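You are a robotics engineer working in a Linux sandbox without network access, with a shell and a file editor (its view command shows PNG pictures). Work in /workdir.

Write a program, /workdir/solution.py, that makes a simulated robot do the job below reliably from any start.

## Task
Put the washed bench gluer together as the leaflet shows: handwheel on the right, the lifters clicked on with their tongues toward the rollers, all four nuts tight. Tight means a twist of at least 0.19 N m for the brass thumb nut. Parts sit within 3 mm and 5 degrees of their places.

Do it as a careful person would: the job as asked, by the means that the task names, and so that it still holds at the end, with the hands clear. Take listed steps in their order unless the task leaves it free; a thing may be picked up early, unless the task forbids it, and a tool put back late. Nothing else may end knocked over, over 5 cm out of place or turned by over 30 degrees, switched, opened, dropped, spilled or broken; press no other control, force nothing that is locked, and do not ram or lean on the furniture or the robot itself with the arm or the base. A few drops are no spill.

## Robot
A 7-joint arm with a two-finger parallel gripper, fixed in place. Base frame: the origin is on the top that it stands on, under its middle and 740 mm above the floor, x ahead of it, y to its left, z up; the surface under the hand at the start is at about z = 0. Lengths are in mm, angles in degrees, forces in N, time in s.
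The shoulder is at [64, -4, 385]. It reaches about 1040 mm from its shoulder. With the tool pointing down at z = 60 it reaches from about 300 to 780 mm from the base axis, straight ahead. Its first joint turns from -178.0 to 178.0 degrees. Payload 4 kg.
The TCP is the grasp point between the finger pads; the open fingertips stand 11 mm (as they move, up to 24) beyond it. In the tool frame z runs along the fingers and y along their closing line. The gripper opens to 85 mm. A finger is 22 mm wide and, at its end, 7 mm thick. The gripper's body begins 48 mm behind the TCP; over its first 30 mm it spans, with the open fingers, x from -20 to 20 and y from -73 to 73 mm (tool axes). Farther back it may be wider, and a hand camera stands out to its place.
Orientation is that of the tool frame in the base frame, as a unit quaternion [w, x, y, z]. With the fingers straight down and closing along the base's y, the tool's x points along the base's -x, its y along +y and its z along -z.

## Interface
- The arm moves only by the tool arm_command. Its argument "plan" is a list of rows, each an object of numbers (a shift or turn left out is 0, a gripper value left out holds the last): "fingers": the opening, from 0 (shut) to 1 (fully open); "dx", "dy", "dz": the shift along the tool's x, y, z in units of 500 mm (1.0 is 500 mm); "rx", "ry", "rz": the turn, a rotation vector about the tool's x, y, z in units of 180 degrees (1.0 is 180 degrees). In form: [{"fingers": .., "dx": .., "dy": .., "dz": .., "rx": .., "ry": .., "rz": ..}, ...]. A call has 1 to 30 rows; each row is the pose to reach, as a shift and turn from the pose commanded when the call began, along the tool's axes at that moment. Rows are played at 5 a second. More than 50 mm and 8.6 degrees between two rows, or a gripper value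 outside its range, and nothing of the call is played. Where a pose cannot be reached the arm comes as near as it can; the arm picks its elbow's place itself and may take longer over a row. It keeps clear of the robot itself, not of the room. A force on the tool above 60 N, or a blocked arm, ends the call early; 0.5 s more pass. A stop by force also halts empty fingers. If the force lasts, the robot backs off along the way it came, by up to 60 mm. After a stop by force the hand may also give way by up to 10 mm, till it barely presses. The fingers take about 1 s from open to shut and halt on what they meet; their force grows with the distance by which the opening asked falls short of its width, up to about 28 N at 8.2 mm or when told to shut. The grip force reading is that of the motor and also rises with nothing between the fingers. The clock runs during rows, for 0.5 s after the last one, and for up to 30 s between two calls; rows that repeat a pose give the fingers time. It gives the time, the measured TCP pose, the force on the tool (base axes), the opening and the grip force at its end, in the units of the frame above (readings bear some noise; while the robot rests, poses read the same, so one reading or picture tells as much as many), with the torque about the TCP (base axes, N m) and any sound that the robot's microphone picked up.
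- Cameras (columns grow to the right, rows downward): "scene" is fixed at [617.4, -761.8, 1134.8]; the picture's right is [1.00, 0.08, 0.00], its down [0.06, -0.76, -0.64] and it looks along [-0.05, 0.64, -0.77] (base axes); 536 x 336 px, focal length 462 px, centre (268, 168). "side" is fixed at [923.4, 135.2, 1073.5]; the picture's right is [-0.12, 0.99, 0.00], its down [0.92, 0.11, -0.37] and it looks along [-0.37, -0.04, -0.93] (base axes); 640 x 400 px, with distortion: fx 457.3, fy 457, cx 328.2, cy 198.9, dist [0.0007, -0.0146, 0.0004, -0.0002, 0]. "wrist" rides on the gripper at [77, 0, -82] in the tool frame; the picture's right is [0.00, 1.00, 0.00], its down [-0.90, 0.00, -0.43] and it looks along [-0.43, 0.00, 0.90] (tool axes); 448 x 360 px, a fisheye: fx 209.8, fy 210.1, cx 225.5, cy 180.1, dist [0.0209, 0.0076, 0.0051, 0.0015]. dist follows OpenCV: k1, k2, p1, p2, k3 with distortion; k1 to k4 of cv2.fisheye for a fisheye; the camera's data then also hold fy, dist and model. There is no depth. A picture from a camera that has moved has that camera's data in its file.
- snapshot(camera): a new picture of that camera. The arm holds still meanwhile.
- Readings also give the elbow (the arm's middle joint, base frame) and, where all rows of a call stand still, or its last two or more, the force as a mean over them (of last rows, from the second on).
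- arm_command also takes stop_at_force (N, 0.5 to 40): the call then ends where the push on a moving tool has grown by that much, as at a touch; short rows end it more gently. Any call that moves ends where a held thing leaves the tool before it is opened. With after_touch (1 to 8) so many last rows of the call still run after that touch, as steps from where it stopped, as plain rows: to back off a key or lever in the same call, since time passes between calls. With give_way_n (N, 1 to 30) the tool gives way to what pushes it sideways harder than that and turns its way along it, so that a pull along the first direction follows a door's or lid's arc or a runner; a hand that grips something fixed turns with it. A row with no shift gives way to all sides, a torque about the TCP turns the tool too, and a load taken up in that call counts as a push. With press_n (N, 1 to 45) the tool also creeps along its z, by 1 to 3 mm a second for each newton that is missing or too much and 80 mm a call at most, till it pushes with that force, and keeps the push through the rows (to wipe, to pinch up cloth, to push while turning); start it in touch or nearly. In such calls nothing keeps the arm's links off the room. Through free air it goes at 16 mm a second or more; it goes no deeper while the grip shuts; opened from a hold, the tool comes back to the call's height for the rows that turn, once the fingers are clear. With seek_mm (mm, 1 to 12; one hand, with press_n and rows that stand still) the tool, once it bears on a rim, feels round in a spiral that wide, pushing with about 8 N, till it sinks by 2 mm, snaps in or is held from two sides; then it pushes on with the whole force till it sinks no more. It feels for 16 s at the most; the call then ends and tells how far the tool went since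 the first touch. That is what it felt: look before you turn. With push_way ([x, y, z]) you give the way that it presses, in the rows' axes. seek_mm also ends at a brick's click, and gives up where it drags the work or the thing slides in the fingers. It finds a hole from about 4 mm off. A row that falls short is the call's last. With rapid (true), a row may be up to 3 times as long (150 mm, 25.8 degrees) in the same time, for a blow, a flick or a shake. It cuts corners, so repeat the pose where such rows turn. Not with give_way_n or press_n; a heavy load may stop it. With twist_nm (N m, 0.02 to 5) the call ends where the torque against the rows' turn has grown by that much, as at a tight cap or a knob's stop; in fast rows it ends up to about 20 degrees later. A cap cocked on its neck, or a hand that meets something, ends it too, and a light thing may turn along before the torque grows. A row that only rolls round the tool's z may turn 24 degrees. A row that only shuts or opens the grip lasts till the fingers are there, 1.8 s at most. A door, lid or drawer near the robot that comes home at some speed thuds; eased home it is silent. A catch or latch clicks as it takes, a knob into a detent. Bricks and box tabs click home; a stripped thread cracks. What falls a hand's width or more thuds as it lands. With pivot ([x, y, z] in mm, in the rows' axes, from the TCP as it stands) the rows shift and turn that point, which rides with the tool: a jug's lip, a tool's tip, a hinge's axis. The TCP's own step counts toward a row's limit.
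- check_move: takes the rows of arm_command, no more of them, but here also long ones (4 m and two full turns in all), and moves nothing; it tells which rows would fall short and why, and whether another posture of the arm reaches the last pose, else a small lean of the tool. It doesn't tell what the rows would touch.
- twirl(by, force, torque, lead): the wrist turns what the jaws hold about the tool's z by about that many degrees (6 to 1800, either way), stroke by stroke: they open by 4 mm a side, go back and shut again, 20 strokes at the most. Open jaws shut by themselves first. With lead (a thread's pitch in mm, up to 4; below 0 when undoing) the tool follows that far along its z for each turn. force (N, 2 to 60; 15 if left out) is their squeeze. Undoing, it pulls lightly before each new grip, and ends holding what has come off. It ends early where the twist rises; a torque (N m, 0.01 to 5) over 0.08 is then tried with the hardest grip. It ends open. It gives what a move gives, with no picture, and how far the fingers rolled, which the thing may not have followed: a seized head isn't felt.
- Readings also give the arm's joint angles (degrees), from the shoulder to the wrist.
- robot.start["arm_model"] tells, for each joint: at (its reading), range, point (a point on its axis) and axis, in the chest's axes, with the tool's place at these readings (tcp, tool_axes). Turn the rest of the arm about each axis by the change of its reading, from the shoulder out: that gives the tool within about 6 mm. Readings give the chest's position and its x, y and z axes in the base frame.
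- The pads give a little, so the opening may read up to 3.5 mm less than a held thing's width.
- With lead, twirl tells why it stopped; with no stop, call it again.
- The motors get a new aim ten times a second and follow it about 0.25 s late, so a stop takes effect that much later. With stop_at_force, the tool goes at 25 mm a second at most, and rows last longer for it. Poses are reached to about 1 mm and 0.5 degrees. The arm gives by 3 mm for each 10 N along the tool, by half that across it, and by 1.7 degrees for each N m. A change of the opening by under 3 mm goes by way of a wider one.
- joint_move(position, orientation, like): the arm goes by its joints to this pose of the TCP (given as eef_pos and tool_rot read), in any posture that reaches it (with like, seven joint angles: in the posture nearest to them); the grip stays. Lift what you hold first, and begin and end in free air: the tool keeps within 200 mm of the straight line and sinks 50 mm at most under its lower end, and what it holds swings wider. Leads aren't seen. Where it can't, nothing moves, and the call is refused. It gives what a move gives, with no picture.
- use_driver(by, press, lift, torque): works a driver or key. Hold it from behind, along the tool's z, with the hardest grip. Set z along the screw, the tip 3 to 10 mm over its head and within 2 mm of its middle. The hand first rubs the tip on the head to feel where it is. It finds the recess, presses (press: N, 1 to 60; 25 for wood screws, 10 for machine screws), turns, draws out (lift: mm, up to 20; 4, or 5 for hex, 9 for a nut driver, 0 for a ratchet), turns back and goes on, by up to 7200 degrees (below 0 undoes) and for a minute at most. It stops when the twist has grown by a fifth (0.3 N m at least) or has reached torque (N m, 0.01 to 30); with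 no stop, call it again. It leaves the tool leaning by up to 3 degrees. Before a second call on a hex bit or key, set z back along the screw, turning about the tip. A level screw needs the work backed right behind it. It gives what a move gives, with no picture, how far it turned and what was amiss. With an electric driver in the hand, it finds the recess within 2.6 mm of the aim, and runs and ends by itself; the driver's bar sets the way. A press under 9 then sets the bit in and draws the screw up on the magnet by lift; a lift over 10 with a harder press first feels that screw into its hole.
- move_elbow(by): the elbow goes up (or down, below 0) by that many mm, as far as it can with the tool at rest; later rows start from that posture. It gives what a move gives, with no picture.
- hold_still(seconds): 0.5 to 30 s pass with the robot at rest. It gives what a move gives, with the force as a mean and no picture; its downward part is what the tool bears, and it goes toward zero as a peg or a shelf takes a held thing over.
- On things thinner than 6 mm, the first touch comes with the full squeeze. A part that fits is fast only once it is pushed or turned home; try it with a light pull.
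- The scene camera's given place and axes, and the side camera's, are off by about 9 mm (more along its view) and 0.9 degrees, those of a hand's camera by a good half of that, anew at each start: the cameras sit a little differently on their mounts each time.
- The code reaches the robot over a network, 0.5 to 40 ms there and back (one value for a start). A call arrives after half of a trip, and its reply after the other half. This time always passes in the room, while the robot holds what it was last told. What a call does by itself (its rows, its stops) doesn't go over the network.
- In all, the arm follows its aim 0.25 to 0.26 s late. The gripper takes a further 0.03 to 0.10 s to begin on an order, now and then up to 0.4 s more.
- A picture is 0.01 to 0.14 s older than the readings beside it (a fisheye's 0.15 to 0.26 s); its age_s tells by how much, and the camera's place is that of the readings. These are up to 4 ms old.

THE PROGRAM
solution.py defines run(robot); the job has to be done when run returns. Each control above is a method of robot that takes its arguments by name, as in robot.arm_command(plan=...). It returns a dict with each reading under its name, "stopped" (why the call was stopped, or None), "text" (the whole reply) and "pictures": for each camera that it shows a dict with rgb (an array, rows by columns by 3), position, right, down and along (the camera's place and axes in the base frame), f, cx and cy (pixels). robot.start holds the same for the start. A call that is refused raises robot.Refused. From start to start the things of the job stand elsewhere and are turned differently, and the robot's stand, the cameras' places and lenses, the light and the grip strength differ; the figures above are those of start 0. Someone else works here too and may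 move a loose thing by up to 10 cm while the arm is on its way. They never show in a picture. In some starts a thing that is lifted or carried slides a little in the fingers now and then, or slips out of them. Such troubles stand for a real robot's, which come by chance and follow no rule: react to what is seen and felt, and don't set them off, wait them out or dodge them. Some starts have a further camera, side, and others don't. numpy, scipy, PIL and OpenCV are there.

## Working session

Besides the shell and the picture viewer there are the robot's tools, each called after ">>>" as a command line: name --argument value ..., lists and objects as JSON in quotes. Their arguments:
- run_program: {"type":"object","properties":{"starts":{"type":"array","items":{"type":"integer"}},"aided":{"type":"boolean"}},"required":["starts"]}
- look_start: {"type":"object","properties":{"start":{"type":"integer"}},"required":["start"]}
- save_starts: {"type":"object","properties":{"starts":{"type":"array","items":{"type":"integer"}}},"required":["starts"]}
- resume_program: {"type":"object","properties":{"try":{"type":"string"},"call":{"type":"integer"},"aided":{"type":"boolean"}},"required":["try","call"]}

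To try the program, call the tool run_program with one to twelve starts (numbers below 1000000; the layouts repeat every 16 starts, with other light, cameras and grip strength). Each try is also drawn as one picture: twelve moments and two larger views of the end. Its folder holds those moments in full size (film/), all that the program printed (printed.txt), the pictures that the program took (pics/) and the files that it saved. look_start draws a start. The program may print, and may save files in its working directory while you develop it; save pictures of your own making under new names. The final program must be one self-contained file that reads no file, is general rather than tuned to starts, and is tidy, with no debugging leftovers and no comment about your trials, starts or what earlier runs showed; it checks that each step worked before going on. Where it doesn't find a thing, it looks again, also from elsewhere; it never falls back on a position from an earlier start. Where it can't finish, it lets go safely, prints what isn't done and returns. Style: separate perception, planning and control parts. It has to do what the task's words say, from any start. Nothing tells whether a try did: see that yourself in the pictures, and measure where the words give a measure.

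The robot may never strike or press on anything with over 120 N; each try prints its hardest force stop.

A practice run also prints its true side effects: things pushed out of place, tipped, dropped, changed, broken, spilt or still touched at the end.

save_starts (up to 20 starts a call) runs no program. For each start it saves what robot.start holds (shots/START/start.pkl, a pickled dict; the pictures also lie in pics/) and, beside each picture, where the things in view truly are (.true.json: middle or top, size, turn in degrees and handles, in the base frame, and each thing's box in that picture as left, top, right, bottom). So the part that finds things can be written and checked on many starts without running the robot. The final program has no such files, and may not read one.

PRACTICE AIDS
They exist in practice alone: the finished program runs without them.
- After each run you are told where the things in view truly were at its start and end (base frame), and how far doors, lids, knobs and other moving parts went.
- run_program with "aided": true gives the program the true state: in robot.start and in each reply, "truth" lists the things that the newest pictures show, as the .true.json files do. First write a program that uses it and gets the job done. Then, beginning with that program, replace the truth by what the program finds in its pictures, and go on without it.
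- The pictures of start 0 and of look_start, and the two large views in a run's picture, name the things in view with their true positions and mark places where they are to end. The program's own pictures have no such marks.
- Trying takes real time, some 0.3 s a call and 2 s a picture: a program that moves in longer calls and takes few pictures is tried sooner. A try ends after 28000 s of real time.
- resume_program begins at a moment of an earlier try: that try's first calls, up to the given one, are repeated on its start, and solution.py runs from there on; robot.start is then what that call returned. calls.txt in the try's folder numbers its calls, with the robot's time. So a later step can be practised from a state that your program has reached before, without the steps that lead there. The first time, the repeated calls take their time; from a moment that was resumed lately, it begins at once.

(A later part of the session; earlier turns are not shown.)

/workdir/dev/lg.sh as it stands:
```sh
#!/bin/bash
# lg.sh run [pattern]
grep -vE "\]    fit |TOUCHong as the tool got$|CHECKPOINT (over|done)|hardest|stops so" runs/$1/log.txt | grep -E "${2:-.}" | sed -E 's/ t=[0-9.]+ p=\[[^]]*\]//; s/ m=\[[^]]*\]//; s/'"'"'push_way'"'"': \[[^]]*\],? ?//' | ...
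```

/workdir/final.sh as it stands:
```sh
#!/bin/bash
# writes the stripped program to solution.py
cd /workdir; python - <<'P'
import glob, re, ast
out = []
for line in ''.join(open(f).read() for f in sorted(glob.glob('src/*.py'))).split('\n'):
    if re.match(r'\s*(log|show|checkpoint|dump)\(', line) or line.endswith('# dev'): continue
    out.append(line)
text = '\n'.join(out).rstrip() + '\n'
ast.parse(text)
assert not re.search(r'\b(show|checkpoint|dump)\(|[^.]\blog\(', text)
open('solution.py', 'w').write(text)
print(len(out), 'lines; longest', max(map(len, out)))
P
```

>>> run_program --starts '[50,42,43,44,47,39]'

```text
start 50: the program ran to its end; ended at 2087 s after 982 calls; force stops 0; side effects: none; picture: runs/036_start50/film.png
truly, at the start (base frame, mm): glue trough middle [625.0, 415.0, 14.0], turned 178.0 degrees; brass glue roller middle [674.0, 276.0, 25.0], turned 99.0 degrees; rubber feed roller middle [691.0, 206.0, 24.0], turned 99.0 degrees; blue bearing block middle [405.0, 221.0, 17.0], turned -134.0 degrees; black top strap middle [-34.0, 415.0, 6.0], turned 67.0 degrees; blue bearing block middle [15.0, 510.0, 17.0], turned 65.0 degrees; black top strap middle [170.0, 491.0, 6.0], turned 107.0 degrees; feed table middle [149.0, 298.0, 22.0], turned -173.0 degrees; brass thumb nut middle [261.0, 459.0, 6.0], turned -72.0 degrees; brass thumb nut middle [265.0, 518.0, 6.0], turned 176.0 degrees; brass thumb nut middle [148.0, 379.0, 6.0], turned 146.0 degrees; brass thumb nut middle [72.0, 383.0, 6.0], turned -56.0 degrees; white sheet lifter middle [482.0, 445.0, 12.0], turned 159.0 degrees; white sheet lifter middle [411.0, 460.0, 12.0], turned 22.0 degrees; white sheet lifter middle [254.0, 381.0, 12.0],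 turned 28.0 degrees; leaflet middle [417.0, 30.0, 133.0], turned -171.0 degrees
truly, at the end (base frame, mm): glue trough middle [416.0, 310.0, 24.0], turned 0.0 degrees; brass glue roller middle [409.0, 310.0, 48.0], turned 90.0 degrees; rubber feed roller middle [415.0, 311.0, 81.0], turned 90.0 degrees; blue bearing block middle [494.0, 311.0, 69.0], turned -180.0 degrees; black top strap middle [338.0, 311.0, 92.0], turned 0.0 degrees; blue bearing block middle [337.0, 311.0, 69.0], turned 180.0 degrees; black top strap middle [494.0, 311.0, 92.0], turned 0.0 degrees; feed table middle [416.0, 355.0, 73.0], turned -180.0 degrees; brass thumb nut middle [493.0, 284.0, 104.0], turned -138.0 degrees; brass thumb nut middle [337.0, 284.0, 104.0], turned 104.0 degrees; brass thumb nut middle [337.0, 336.0, 104.0], turned 16.0 degrees; brass thumb nut middle [493.0, 336.0, 104.0], turned 161.0 degrees; white sheet lifter middle [415.0, 276.0, 60.0], turned 180.0 degrees; white sheet lifter middle [457.0, 276.0, 60.0], turned -180.0 degrees; white sheet lifter middle [373.0, 276.0, 60.0], turned -180.0 degrees; leaflet middle [417.0, 30.0, 133.0], turned -171.0 degrees
ok [] real 1762 calls 982

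start 42: the program ran to its end; ended at 2051 s after 940 calls; force stops 0; side effects: none; picture: runs/036_start42/film.png
truly, at the start (base frame, mm): glue trough middle [710.0, 419.0, 14.0], turned -77.0 degrees; brass glue roller middle [704.0, 295.0, 25.0], turned 85.0 degrees; rubber feed roller middle [704.0, 222.0, 24.0], turned 86.0 degrees; blue bearing block middle [267.0, 266.0, 17.0], turned -106.0 degrees; black top strap middle [354.0, 180.0, 6.0], turned 80.0 degrees; blue bearing block middle [-25.0, 393.0, 17.0], turned 144.0 degrees; black top strap middle [136.0, 390.0, 6.0], turned 116.0 degrees; feed table middle [116.0, 271.0, 22.0], turned -146.0 degrees; brass thumb nut middle [244.0, 509.0, 6.0], turned -60.0 degrees; brass thumb nut middle [213.0, 458.0, 6.0], turned -110.0 degrees; brass thumb nut middle [160.0, 528.0, 6.0], turned -176.0 degrees; brass thumb nut middle [105.0, 502.0, 6.0], turned -61.0 degrees; white sheet lifter middle [565.0, 350.0, 12.0], turned 151.0 degrees; white sheet lifter middle [412.0, 472.0, 12.0], turned 153.0 degrees; white sheet lifter middle [315.0, 474.0, 12.0], turned 156.0 degrees; leaflet middle [364.0, 44.0, 133.0], turned -178.0 degrees
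truly, at the end (base frame, mm): glue trough middle [416.0, 311.0, 24.0], turned -180.0 degrees; brass glue roller middle [410.0, 310.0, 48.0], turned 90.0 degrees; rubber feed roller middle [415.0, 310.0, 81.0], turned 90.0 degrees; blue bearing block middle [494.0, 310.0, 69.0], turned 180.0 degrees; black top strap middle [494.0, 311.0, 92.0], turned 0.0 degrees; blue bearing block middle [336.0, 309.0, 69.0], turned 180.0 degrees; black top strap middle [337.0, 310.0, 92.0], turned -1.0 degrees; feed table middle [415.0, 355.0, 73.0], turned -180.0 degrees; brass thumb nut middle [337.0, 336.0, 104.0], turned -148.0 degrees; brass thumb nut middle [493.0, 284.0, 104.0], turned -173.0 degrees; brass thumb nut middle [337.0, 284.0, 104.0], turned 105.0 degrees; brass thumb nut middle [493.0, 336.0, 104.0], turned 155.0 degrees; white sheet lifter middle [415.0, 276.0, 60.0], turned -180.0 degrees; white sheet lifter middle [457.0, 276.0, 60.0], turned 180.0 degrees; white sheet lifter middle [373.0, 276.0, 60.0], turned -180.0 degrees; leaflet middle [364.0, 44.0, 133.0], turned -178.0 degrees
ok [] real 1788 calls 940

start 43: the program ran to its end; ended at 2076 s after 935 calls; force stops 0; side effects: none; picture: runs/036_start43/film.png
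truly, at the start (base frame, mm): glue trough middle [633.0, 419.0, 14.0], turned -144.0 degrees; brass glue roller middle [710.0, 239.0, 25.0], turned 72.0 degrees; rubber feed roller middle [694.0, 168.0, 24.0], turned 72.0 degrees; blue bearing block middle [338.0, 465.0, 17.0], turned -79.0 degrees; black top strap middle [210.0, 310.0, 6.0], turned 168.0 degrees; blue bearing block middle [475.0, 151.0, 17.0], turned -89.0 degrees; black top strap middle [12.0, 439.0, 6.0], turned 152.0 degrees; feed table middle [59.0, 292.0, 10.0], turned 173.0 degrees; brass thumb nut middle [269.0, 242.0, 6.0], turned 82.0 degrees; brass thumb nut middle [219.0, 412.0, 6.0], turned 167.0 degrees; brass thumb nut middle [160.0, 440.0, 6.0], turned -53.0 degrees; brass thumb nut middle [78.0, 460.0, 6.0], turned 104.0 degrees; white sheet lifter middle [501.0, 388.0, 12.0], turned 125.0 degrees; white sheet lifter middle [323.0, 382.0, 12.0], turned -157.0 degrees; white sheet lifter middle [386.0, 343.0, 12.0], turned 1.0 degrees; feed table rest middle [160.0, 175.0, 6.0], turned -180.0 degrees
truly, at the end (base frame, mm): glue trough middle [414.0, 260.0, 24.0], turned -180.0 degrees; brass glue roller middle [410.0, 260.0, 48.0], turned 90.0 degrees; rubber feed roller middle [415.0, 260.0, 81.0], turned 90.0 degrees; blue bearing block middle [336.0, 261.0, 69.0], turned 0.0 degrees; black top strap middle [493.0, 261.0, 92.0], turned -2.0 degrees; blue bearing block middle [494.0, 260.0, 69.0], turned 180.0 degrees; black top strap middle [337.0, 260.0, 92.0], turned -180.0 degrees; feed table middle [414.0, 305.0, 73.0], turned -180.0 degrees; brass thumb nut middle [493.0, 234.0, 104.0], turned 166.0 degrees; brass thumb nut middle [337.0, 286.0, 104.0], turned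 137.0 degrees; brass thumb nut middle [337.0, 234.0, 104.0], turned -161.0 degrees; brass thumb nut middle [493.0, 286.0, 104.0], turned -113.0 degrees; white sheet lifter middle [457.0, 226.0, 60.0], turned -180.0 degrees; white sheet lifter middle [373.0, 226.0, 60.0], turned -180.0 degrees; white sheet lifter middle [415.0, 225.0, 60.0], turned -179.0 degrees; leaflet middle [391.0, -36.0, 133.0], turned -174.0 degrees
ok [] real 1799 calls 935

start 44: the program ran to its end; ended at 2139 s after 981 calls; force stops 0; side effects: none; picture: runs/036_start44/film.png
truly, at the start (base frame, mm): glue trough middle [651.0, 467.0, 14.0], turned -176.0 degrees; brass glue roller middle [719.0, 360.0, 25.0], turned 70.0 degrees; rubber feed roller middle [700.0, 290.0, 24.0], turned 70.0 degrees; blue bearing block middle [244.0, 298.0, 17.0], turned 101.0 degrees; black top strap middle [253.0, 254.0, 6.0], turned 81.0 degrees; blue bearing block middle [201.0, 377.0, 17.0], turned -172.0 degrees; black top strap middle [209.0, 464.0, 6.0], turned 161.0 degrees; feed table middle [70.0, 418.0, 21.0], turned -50.0 degrees; brass thumb nut middle [315.0, 426.0, 6.0], turned -52.0 degrees; brass thumb nut middle [288.0, 515.0, 6.0], turned -70.0 degrees; brass thumb nut middle [141.0, 448.0, 6.0], turned -166.0 degrees; white sheet lifter middle [473.0, 435.0, 12.0], turned 30.0 degrees; white sheet lifter middle [500.0, 504.0, 12.0], turned 53.0 degrees; white sheet lifter middle [377.0, 461.0, 12.0], turned -56.0 degrees; feed table rest middle [160.0, 225.0, 6.0], turned -180.0 degrees
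truly, at the end (base frame, mm): glue trough middle [415.0, 311.0, 24.0], turned 0.0 degrees; brass glue roller middle [410.0, 310.0, 48.0], turned 90.0 degrees; rubber feed roller middle [414.0, 311.0, 81.0], turned 90.0 degrees; blue bearing block middle [494.0, 311.0, 69.0], turned 0.0 degrees; black top strap middle [494.0, 311.0, 92.0], turned 0.0 degrees; blue bearing block middle [336.0, 310.0, 69.0], turned 180.0 degrees; black top strap middle [336.0, 310.0, 92.0], turned 180.0 degrees; feed table middle [415.0, 355.0, 73.0], turned -180.0 degrees; brass thumb nut middle [493.0, 284.0, 104.0], turned -149.0 degrees; brass thumb nut middle [337.0, 336.0, 104.0], turned -124.0 degrees; brass thumb nut middle [337.0, 284.0, 104.0], turned 107.0 degrees; brass thumb nut middle [493.0, 336.0, 104.0], turned -98.0 degrees; white sheet lifter middle [415.0, 276.0, 60.0], turned -180.0 degrees; white sheet lifter middle [373.0, 276.0, 60.0], turned -180.0 degrees; white sheet lifter middle [457.0, 276.0, 60.0], turned 180.0 degrees; leaflet middle [534.0, 99.0, 133.0], turned -172.0 degrees
ok [] real 1846 calls 981

start 47: the program ran to its end; ended at 2227 s after 955 calls; force stops 0; side effects: none; picture: runs/036_start47/film.png
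truly, at the start (base frame, mm): glue trough middle [277.0, -230.0, 14.0], turned -155.0 degrees; brass glue roller middle [250.0, -76.0, 25.0], turned -43.0 degrees; rubber feed roller middle [193.0, -31.0, 24.0], turned -43.0 degrees; blue bearing block middle [786.0, 404.0, 17.0], turned 177.0 degrees; black top strap middle [675.0, 353.0, 6.0], turned -113.0 degrees; blue bearing block middle [429.0, -15.0, 17.0], turned 154.0 degrees; black top strap middle [506.0, 267.0, 6.0], turned 27.0 degrees; feed table middle [641.0, 154.0, 22.0], turned -43.0 degrees; brass thumb nut middle [619.0, 138.0, 6.0], turned 45.0 degrees; brass thumb nut middle [636.0, 256.0, 6.0], turned 141.0 degrees; brass thumb nut middle [728.0, 232.0, 6.0], turned -122.0 degrees; white sheet lifter middle [456.0, -104.0, 12.0], turned 34.0 degrees; white sheet lifter middle [587.0, 29.0, 12.0], turned 1.0 degrees; white sheet lifter middle [539.0, 78.0, 12.0], turned 122.0 degrees; leaflet middle [258.0, 351.0, 133.0], turned 56.0 degrees; feed table rest middle [541.0, 364.0, 6.0], turned 45.0 degrees
truly, at the end (base frame, mm): glue trough middle [421.0, 123.0, 24.0], turned -135.0 degrees; brass glue roller middle [425.0, 128.0, 48.0], turned -45.0 degrees; rubber feed roller middle [421.0, 123.0, 81.0], turned -45.0 degrees; blue bearing block middle [476.0, 179.0, 69.0], turned -135.0 degrees; black top strap middle [477.0, 179.0, 92.0], turned -135.0 degrees; blue bearing block middle [365.0, 68.0, 69.0], turned -135.0 degrees; black top strap middle [365.0, 69.0, 92.0], turned -135.0 degrees; feed table middle [452.0, 92.0, 73.0], turned 45.0 degrees; brass thumb nut middle [347.0, 87.0, 104.0], turned -49.0 degrees; brass thumb nut middle [457.0, 197.0, 104.0], turned -160.0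 degrees; brass thumb nut middle [494.0, 161.0, 104.0], turned -48.0 degrees; brass thumb nut middle [384.0, 50.0, 104.0], turned 52.0 degrees; white sheet lifter middle [367.0, 119.0, 60.0], turned 45.0 degrees; white sheet lifter middle [426.0, 178.0, 60.0], turned 45.0 degrees; white sheet lifter middle [396.0, 148.0, 60.0], turned 45.0 degrees; leaflet middle [258.0, 351.0, 133.0], turned 56.0 degrees
ok [] real 1945 calls 955

start 39: the program ran to its end; ended at 2396 s after 1038 calls; force stops 0; side effects: none; picture: runs/036_start39/film.png
truly, at the start (base frame, mm): glue trough middle [491.0, -48.0, 14.0], turned -10.0 degrees; brass glue roller middle [312.0, -7.0, 25.0], turned -22.0 degrees; rubber feed roller middle [243.0, 15.0, 24.0], turned -22.0 degrees; blue bearing block middle [575.0, 64.0, 17.0], turned -138.0 degrees; black top strap middle [688.0, 94.0, 6.0], turned 120.0 degrees; blue bearing block middle [781.0, 470.0, 17.0], turned 40.0 degrees; black top strap middle [604.0, 307.0, 6.0], turned 6.0 degrees; feed table middle [544.0, 406.0, 22.0], turned 47.0 degrees; brass thumb nut middle [705.0, 268.0, 6.0], turned 140.0 degrees; brass thumb nut middle [713.0, 335.0, 6.0], turned 24.0 degrees; brass thumb nut middle [765.0, 314.0, 6.0], turned 67.0 degrees; brass thumb nut middle [849.0, 299.0, 6.0], turned 71.0 degrees; white sheet lifter middle [585.0, -10.0, 12.0], turned -123.0 degrees; white sheet lifter middle [586.0, 134.0, 12.0], turned 151.0 degrees; white sheet lifter middle [644.0, 249.0, 12.0], turned 145.0 degrees
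truly, at the end (base frame, mm): glue trough middle [492.0, 195.0, 24.0], turned 45.0 degrees; brass glue roller middle [496.0, 199.0, 48.0], turned -45.0 degrees; rubber feed roller middle [491.0, 194.0, 81.0], turned 135.0 degrees; blue bearing block middle [437.0, 139.0, 69.0], turned -135.0 degrees; black top strap middle [546.0, 251.0, 92.0], turned -135.0 degrees; blue bearing block middle [547.0, 250.0, 69.0], turned 45.0 degrees; black top strap middle [436.0, 139.0, 92.0], turned -135.0 degrees; feed table middle [522.0, 163.0, 73.0], turned 45.0 degrees; brass thumb nut middle [418.0, 158.0, 104.0], turned -28.0 degrees; brass thumb nut middle [565.0, 231.0, 104.0], turned 154.0 degrees; brass thumb nut middle [528.0, 268.0, 104.0], turned -167.0 degrees; brass thumb nut middle [455.0, 121.0, 104.0], turned 11.0 degrees; white sheet lifter middle [497.0, 249.0, 60.0], turned 45.0 degrees; white sheet lifter middle [467.0, 219.0, 60.0], turned 45.0 degrees; white sheet lifter middle [437.0, 189.0, 60.0], turned 45.0 degrees; feed table rest middle [545.0, 405.0, 6.0], turned 47.0 degrees
ok [] real 2126 calls 1038
```

```bash
cd /workdir; for s in 50 42 43 44 47 39; do echo == $s; dev/lg.sh 036_start$s 'TROUBLE|search|found|put down|REFUSED|check:|way out|seek' 170; done; ls runs/036_start50 | grep -v '^[sco]_'
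```

```text
== 50
   [295] arm_comm 3 {'press_n': 9.0, 'seek_mm': 3.0} f=[0.8, 0.3, 0.3] w=14.1 q7=30 the tool went since the first touch: [-0.1, -0.9, -9.7] | heard: snap | stopped in row
[295] seek [0.35 0.72 0.09]
[556] put down at 0.15 [0.3 0.3 0.7] eased 0.0 [0. 0. 1.]
== 42
   [184] arm_comm 3 {'press_n': 9.0, 'seek_mm': 3.0} f=[1.1, 1.5, -1.4] w=14.0 q7=56 the tool went since the first touch: [-0.2, -0.8, -9.7] | heard: snap | stopped in ro
[184] seek [ 0.11  0.04 -0.03]
[296] way out [12.5  21.65 45.  ]
[392] put down at 0.38 [-0.1  0.7 -0.1] eased 0.0 [0. 0. 1.]
== 43
   [217] arm_comm 3 {'press_n': 9.0, 'seek_mm': 3.0} f=[0.1, 0.9, 1.2] w=14.2 q7=63 the tool went since the first touch: [0.5, -1.2, -9.7] | heard: snap | stopped in row 
[217] seek [ 0.17  0.98 -0.15]
   [264] arm_comm 3 {'press_n': 9.0, 'seek_mm': 3.0} f=[-0.3, 0.4, 1.2] w=14.1 q7=-94 the tool went since the first touch: [0.1, -1.0, -9.7] | heard: snap | stopped in ro
[264] seek [ 0.09 -0.35  0.53]
   [475] arm_comm 3 {'press_n': 9.0, 'seek_mm': 3.0} f=[-0.8, 0.1, 6.3] w=69.9 q7=-16 the tool went since the first touch: [0.7, 0.0, -0.5]
[475] seek [-1.62 -0.35  1.54]
   [522] arm_comm 3 {'press_n': 9.0, 'seek_mm': 3.0} f=[-0.2, -0.3, 0.4] w=15.8 q7=32 the tool went since the first touch: [0.1, -2.5, -29.9] | stopped in row 3: it sank 
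[522] seek [ 0.13  1.69 -2.65]
   [662] arm_comm 3 {'press_n': 9.0, 'seek_mm': 3.0} f=[0.3, -0.4, 0.5] w=24.1 q7=-94 the tool went since the first touch: [-0.2, 2.6, -10.5] | stopped in row 3: it sank 
[662] seek [ 0.19 -2.46  5.31]
== 44
   [257] arm_comm 3 {'press_n': 9.0, 'seek_mm': 3.0} f=[1.8, -0.7, 0.1] w=14.1 q7=-116 the tool went since the first touch: [-0.4, -1.1, -9.8] | heard: snap | stopped in 
[257] seek [-0.04  0.45 -0.02]
   [303] arm_comm 3 {'press_n': 9.0, 'seek_mm': 3.0} f=[-0.2, 0.2, 0.2] w=14.0 q7=37 the tool went since the first touch: [0.5, 0.2, -0.9] | heard: snap | stopped in row 
[303] seek [ 0.1  -0.52  0.1 ]
== 47
   [263] arm_comm 3 {'press_n': 9.0, 'seek_mm': 3.0} f=[1.4, -0.3, -0.6] w=14.0 q7=-47 the tool went since the first touch: [-1.3, 1.5, -9.8] | heard: snap | stopped in r
[263] seek [0.06 0.73 0.39]
   [309] arm_comm 3 {'press_n': 9.0, 'seek_mm': 3.0} f=[1.2, 0.8, 0.7] w=14.1 q7=108 the tool went since the first touch: [0.3, -0.6, -9.7] | heard: snap | stopped in row
[309] seek [ 0.07 -0.57 -0.06]
[429] put down at -0.88 [0.  0.2 0.7] eased 0.0 [0. 0. 1.]
[482] way out [  6.   -10.39  45.  ]
== 39
   [264] arm_comm 3 {'press_n': 9.0, 'seek_mm': 3.0} f=[-0.2, -0.1, 0.3] w=14.1 q7=102 the tool went since the first touch: [0.6, -0.5, -9.7] | heard: snap | stopped in r
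[264] seek [ 0.09 -0.14  0.24]
[395] put down at -0.14 [ 0.  -0.1  0.7] eased 0.0 [0. 0. 1.]
   [526] arm_comm 3 {'press_n': 9.0, 'seek_mm': 3.0} f=[1.1, 0.4, 0.2] w=16.1 q7=103 the tool went since the first touch: [-0.1, -1.7, 0.0] | stopped in row 3: it sank an
[526] seek [-0.64 -0.26  0.32]
   [615] arm_comm 3 {'press_n': 9.0, 'seek_mm': 3.0} f=[1.0, 1.8, 0.4] w=23.8 q7=-107 the tool went since the first touch: [-0.3, 0.0, -1.5] | stopped in row 3: it sank a
[615] seek [-0.16  0.26  6.26]
[720] put down at -0.2 [ 0.1 -0.2  0.7] eased 0.0 [0. 0. 1.]
[831] put down at -0.04 [-0.2 -0.5  0.3] eased 0.0 [0. 0. 1.]
[941] put down at -0.17 [ 0.  -0.2 -0.1] eased 0.0 [0. 0. 1.]
calls.txt
film
film.png
log.txt
pics
printed.txt
solution.py
```

View /workdir/runs/036_start50/film.png

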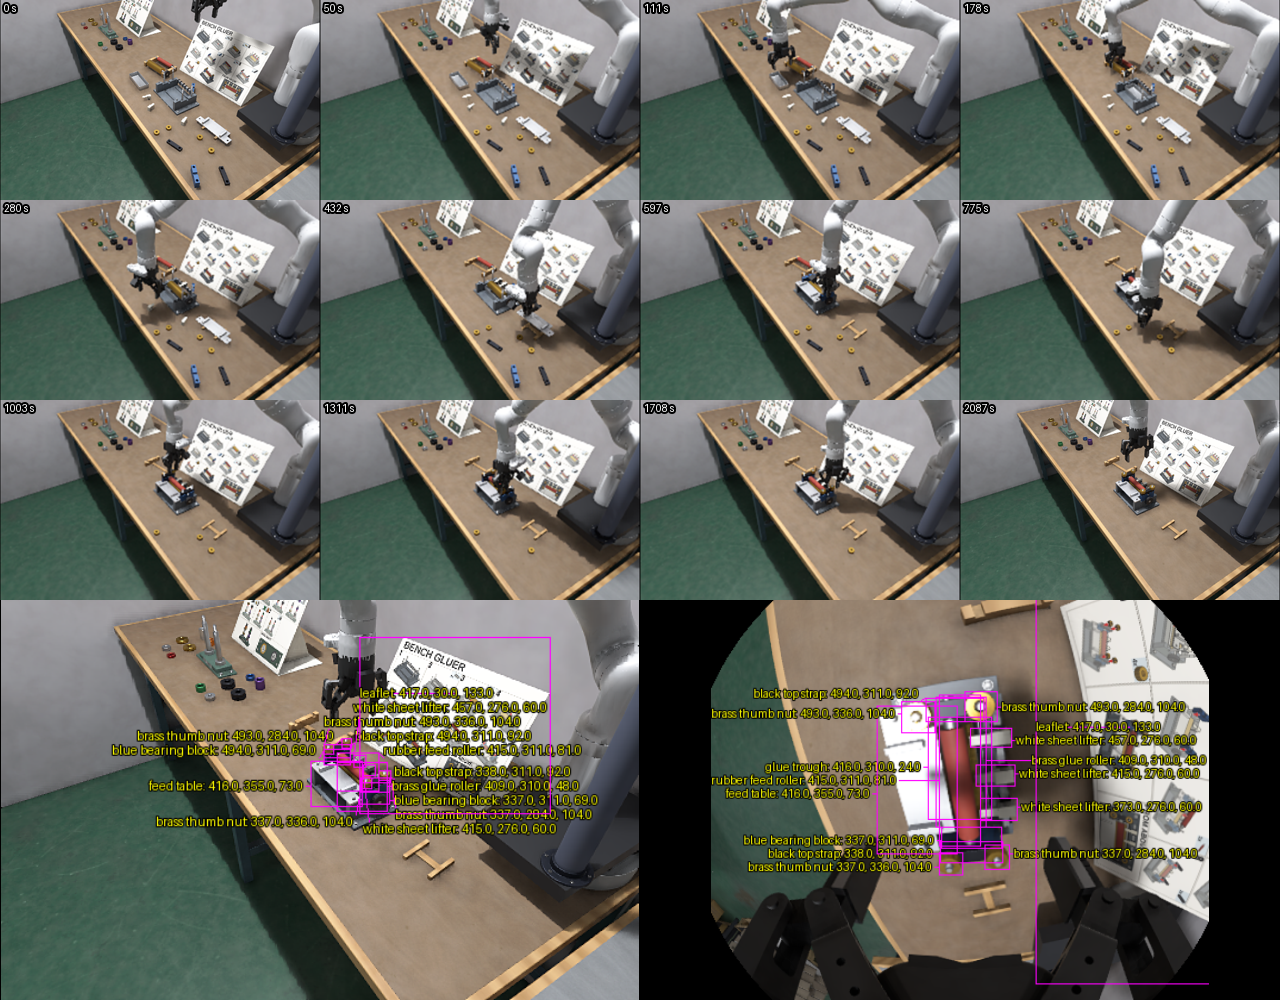

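```bash
cd /workdir; ./final.sh; for f in src/*.py; do awk -v f=$f 'length>120 && !/^ *(log|show|dump)\(/ && !/# dev$/ {print f":"NR": "$0}' $f; done; python - <<'E'
import ast,re,collections
s=open('solution.py').read(); t=ast.parse(s)
words=collections.Counter(re.findall(r'[A-Za-z_]\w*',s))
for n in ast.walk(t):
    if isinstance(n,(ast.FunctionDef,ast.ClassDef)) and words[n.name]<2: print('unused def',n.name)
    if isinstance(n,ast.Attribute) and isinstance(n.ctx,ast.Store) and words[n.attr]<2: print('unused attr',n.attr)
    if isinstance(n,ast.FunctionDef):
        st={x.id for x in ast.walk(n) if isinstance(x,ast.Name) and isinstance(x.ctx,ast.Store)}|{a.arg for a in n.args.args}
        ld={x.id for x in ast.walk(n) if isinstance(x,ast.Name) and isinstance(x.ctx,ast.Load)}
        if st-ld-{'_','self'}: print(n.name,st-ld-{'_','self'})
for n in t.body+[m for c in t.body if isinstance(c,ast.ClassDef) for m in c.body]:
    if isinstance(n,ast.Assign):
        for x in ast.walk(n.targets[0]):
            if isinstance(x,ast.Name) and words[x.id]<2: print('unused const',x.id)
E
```

```text
2343 lines; longest 139
src/c_parts.py:152:               grips=[Grip(0, (-7, -10, 0), (7, 10, 24), 0, (0, -3, 3, -6, 6)), Grip(1, (-5, -31, 8), (5, 10, 24), 8, least=9),
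src/c_parts.py:155:              grips=[Grip(1, (-28, -16, -8), (28, 38.8, 5.3), least=4), Grip(2, (-28, -16, 0), (28, 38.8, 5.3), 5, least=10)]
src/c_parts.py:158:              grips=[Grip(0, (-7.9, -35, 0), (7.9, 35, 34), 0, (0, -18, 18), 11), Grip(1, (-8, -34.8, 0), (8, 34.8, 34), 3),
src/c_parts.py:163:              grips=[Grip(0, (-7.9, -35, 0), (7.9, 35, 11.9), 0, (0, -18, 18)), Grip(1, (-8, -34.9, 0), (8, 34.9, 11.9), 3),
src/c_parts.py:166:            grips=[Grip(1, (-12, -12.1, 0), (12, 12.1, 12), 0, (0, -3.5, 3.5)), Grip(2, (-12, -12, 0), (12, 12, 12), 3, least=10)])
src/c_parts.py:168: STAND = Kind("robot's stand", Shape([Box((-128, 128), (-128, 228), (0, 102)), Rod(2, (60, 0), (102, 440), 55)], step=9.0), "")
src/c_parts.py:180:         self.kind, self.place, self.entry, self.lean, self.stop, self.asides = kind, pose(place), entry, lean, stop, asides
src/e_find.py:150:     return edges * max(ramp(paint, 0.05, 0.55), ramp(edges + 0.17 * expected, 0.62, 0.86)) * ramp(shown, 0.1, 0.35 if expected else 0.55)
src/e_find.py:158:         return sorted((Thing(kind, T, judge(kind, T, views, blockers, expected)) for T in poses), key=lambda t: -t.score)
src/e_find.py:198:     for place in chart.peaks(chart.answers(kind.paint, P, weights, yaws), yaws, 20, 0.35 * kind.length, 0.13, ramp(bench, -0.1, 0.65)):
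src/e_find.py:235:     poses = [fit_pose(kind.shape, shifted(goal, rise * Z), views, (0.4, 0.4, 4, 2, 2, 0.4), blockers, (4, 3, 2, 1.5, 1.5))
src/e_find.py:242:     ends = np.array([(x, y, 0) for x in (thing.shape.low[0], thing.shape.high[0]) for y in (thing.shape.low[1], thing.shape.high[1])])
src/e_search.py:31:         self.points = np.stack(np.meshgrid(*[np.arange(a, b + cell, cell) for a, b in zip(low, high)], indexing="ij"), -1)
src/e_search.py:41:         votes = gaussian_filter((self.votes.mean(1) * (self.free > 0)).reshape(self.size), 5 / self.cell, mode="constant")
src/e_search.py:50:         """How well surface points with normals, turned by each R about each middle, fit the votes and rest on something."""
src/e_search.py:59:                 - 2 * ramp(-free, 0.5 * self.cell, 2 * self.cell).mean(1) - 0.2 * ramp(free.min(1), self.cell, 4 * self.cell))
src/e_search.py:85:     skin, edges = rng.permutation(np.flatnonzero(bulk.paint == kind.paint))[:110], rng.permutation(len(shape.points))[:70]
src/e_search.py:129:     starts = [t.T for t in tries[:6]] + [tries[0].T @ kind.turned(axis, 180) for axis in (X, Y, Z) if kind.spin is not Z]
src/f_scene.py:60:         """Notes a sighting.  It replaces worse ones at its place; what is doubtful or one too many is kept as a hint."""
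src/g_plan.py:58:         upper, fore = (np.degrees(np.arctan2(d @ outward[:, 0], d[2])) for d in (elbow - self.shoulder, self.wrist(T) - elbow))
src/g_plan.py:61:         swing, twist = np.degrees([np.arctan2(side * R[1, 2], side * R[0, 2]), np.arctan2(side * R[2, 1], -side * R[2, 0])])
src/g_plan.py:79:                 + ramp(self.MOST_SWING - abs(swing), 35, 0) + 2 * ramp(self.FARTHEST - span, 25, 0) + 2 * ramp(span - self.NEAREST, 32, 0))
src/h_grasp.py:44:         """A pose on the bench, tipped on its edge so that the tool leans less; let go there, the thing settles at goal."""
src/h_grasp.py:76:             tips = grip.centre + np.sign(tilt) * 8 * ramp(abs(tilt), 5, 35) * cos * along - (half + 11 * abs(sin)) * down
src/h_grasp.py:80:             cost = max(reach.strain(tool), reach.strain(tool @ pose(-Hold.HOVER * Z)), reach.strain(shifted(tool, 45 * Z)))
src/h_grasp.py:88:                     found.append(Hold(thing, grip, inverse(thing.T) @ T @ pose(at, lopsided) @ back, inverse(pose(at, R) @ back),
src/h_grasp.py:161:                 cost = (10 * ramp(min(room, *gaps.values()) - need, 45, -need / 2) + 6 * ramp(min(gaps[t] for t in space.tall), 110, 50)
src/h_grasp.py:182:         tools = (hold.eased(goal) @ inverse(hold.in_hand) for goal in goals[goals[:, 2, :3] @ hold.in_hand[2, :3] < 0.05])
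src/h_grasp.py:183:         return any(degrees_apart(T[:3, 2], -Z) < self.MOST_LEAN and apply(T, hand_shape(hold.grip.width).corners)[:, 2].min() > 1.3
src/h_grasp.py:198:         return any(self.suits(h, i) and self.can_take(h, space, 1.5) for h in holds_of(thing, self.reach) for i in better)
src/h_grasp.py:222:                     fitting = list(itertools.islice((h for h in holds if self.suits(h, lie) and can_take(h, margin)), 24))
src/h_grasp.py:236:         near = [(t, min(gap(thing.shape, thing.T, t, 4.0), 3.0)) for t in space.things if gap(thing.shape, thing.T, t, 90.0) < 90]
src/h_grasp.py:240:             steps = np.vstack([np.linspace(a, b, int(np.linalg.norm(b - a) / 6) + 2)[1:] for a, b in zip(corners, corners[1:])])
src/h_grasp.py:245:                             + [gap(thing.shape, shifted(thing.T, d), t, 4.0) - min(at_rest + gained, 3.0) for t, at_rest in near])
src/h_grasp.py:270:             return next((T for T in tools if self.reach.strain(T) < 5 and space.arm_room(T, hold.grip.width, 15.0, hold.load) > 14), None)
src/h_grasp.py:283:         return next([tool_at(*p) for p in way] for way in sorted(ways, key=risk) if all(tool_at(*p) is not None for p in way))
src/i_control.py:60:             pace = np.minimum(np.minimum(np.arange(count) + 1, (count - np.arange(count)) * 0.7), 3 if speed > 8 else 0.7)
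src/i_control.py:95:         """Rolls slowly with the hardest grip, which may slip, then opens and goes back.  True if the twist rose to torque."""
src/i_control.py:144:         self.call("joint_move", position=T[:3, 3].tolist(), orientation=[w, x, y, z], like=self.reach.joints(T).tolist())
src/j_eyes.py:29:         start = [View(p, self.arm.opening if name == "wrist" else None) for name, p in self.arm.robot.start["pictures"].items()]
src/j_eyes.py:115:         closer = list(filter(None, [self.look(target, 200 if place is None else 160, wish=(0, roll)) for roll in (0, 110, -110)]))
src/k_job.py:182:             return t.setbacks, self.planner.in_the_way(t) is not None, t.score < Scene.CERTAIN, distance(t.T, self.goal_of(seat))
src/k_job.py:191:                 hold, goal = (None, None) if cover else self.hand.approach(thing, lambda t: self.planner.to_seat(t, seat))
src/k_job.py:238:         others = self.scene.things(*[t for t in self.scene.loose if t.kind is kind and overlaps(t, [Thing(kind, goal)])])
src/k_job.py:242:             views += filter(None, [self.eyes.view() if at_hand else self.eyes.look(target, 200, wish=roll and (0, roll))])
src/k_job.py:260:         tools = [pose(point, self.scene.frame.T[:3, :3] @ turn_about(Z, roll) @ Reach.DOWN) @ pose(-fingertip(opening) * Z)
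answers {'answer'}
release {'goal'}
```

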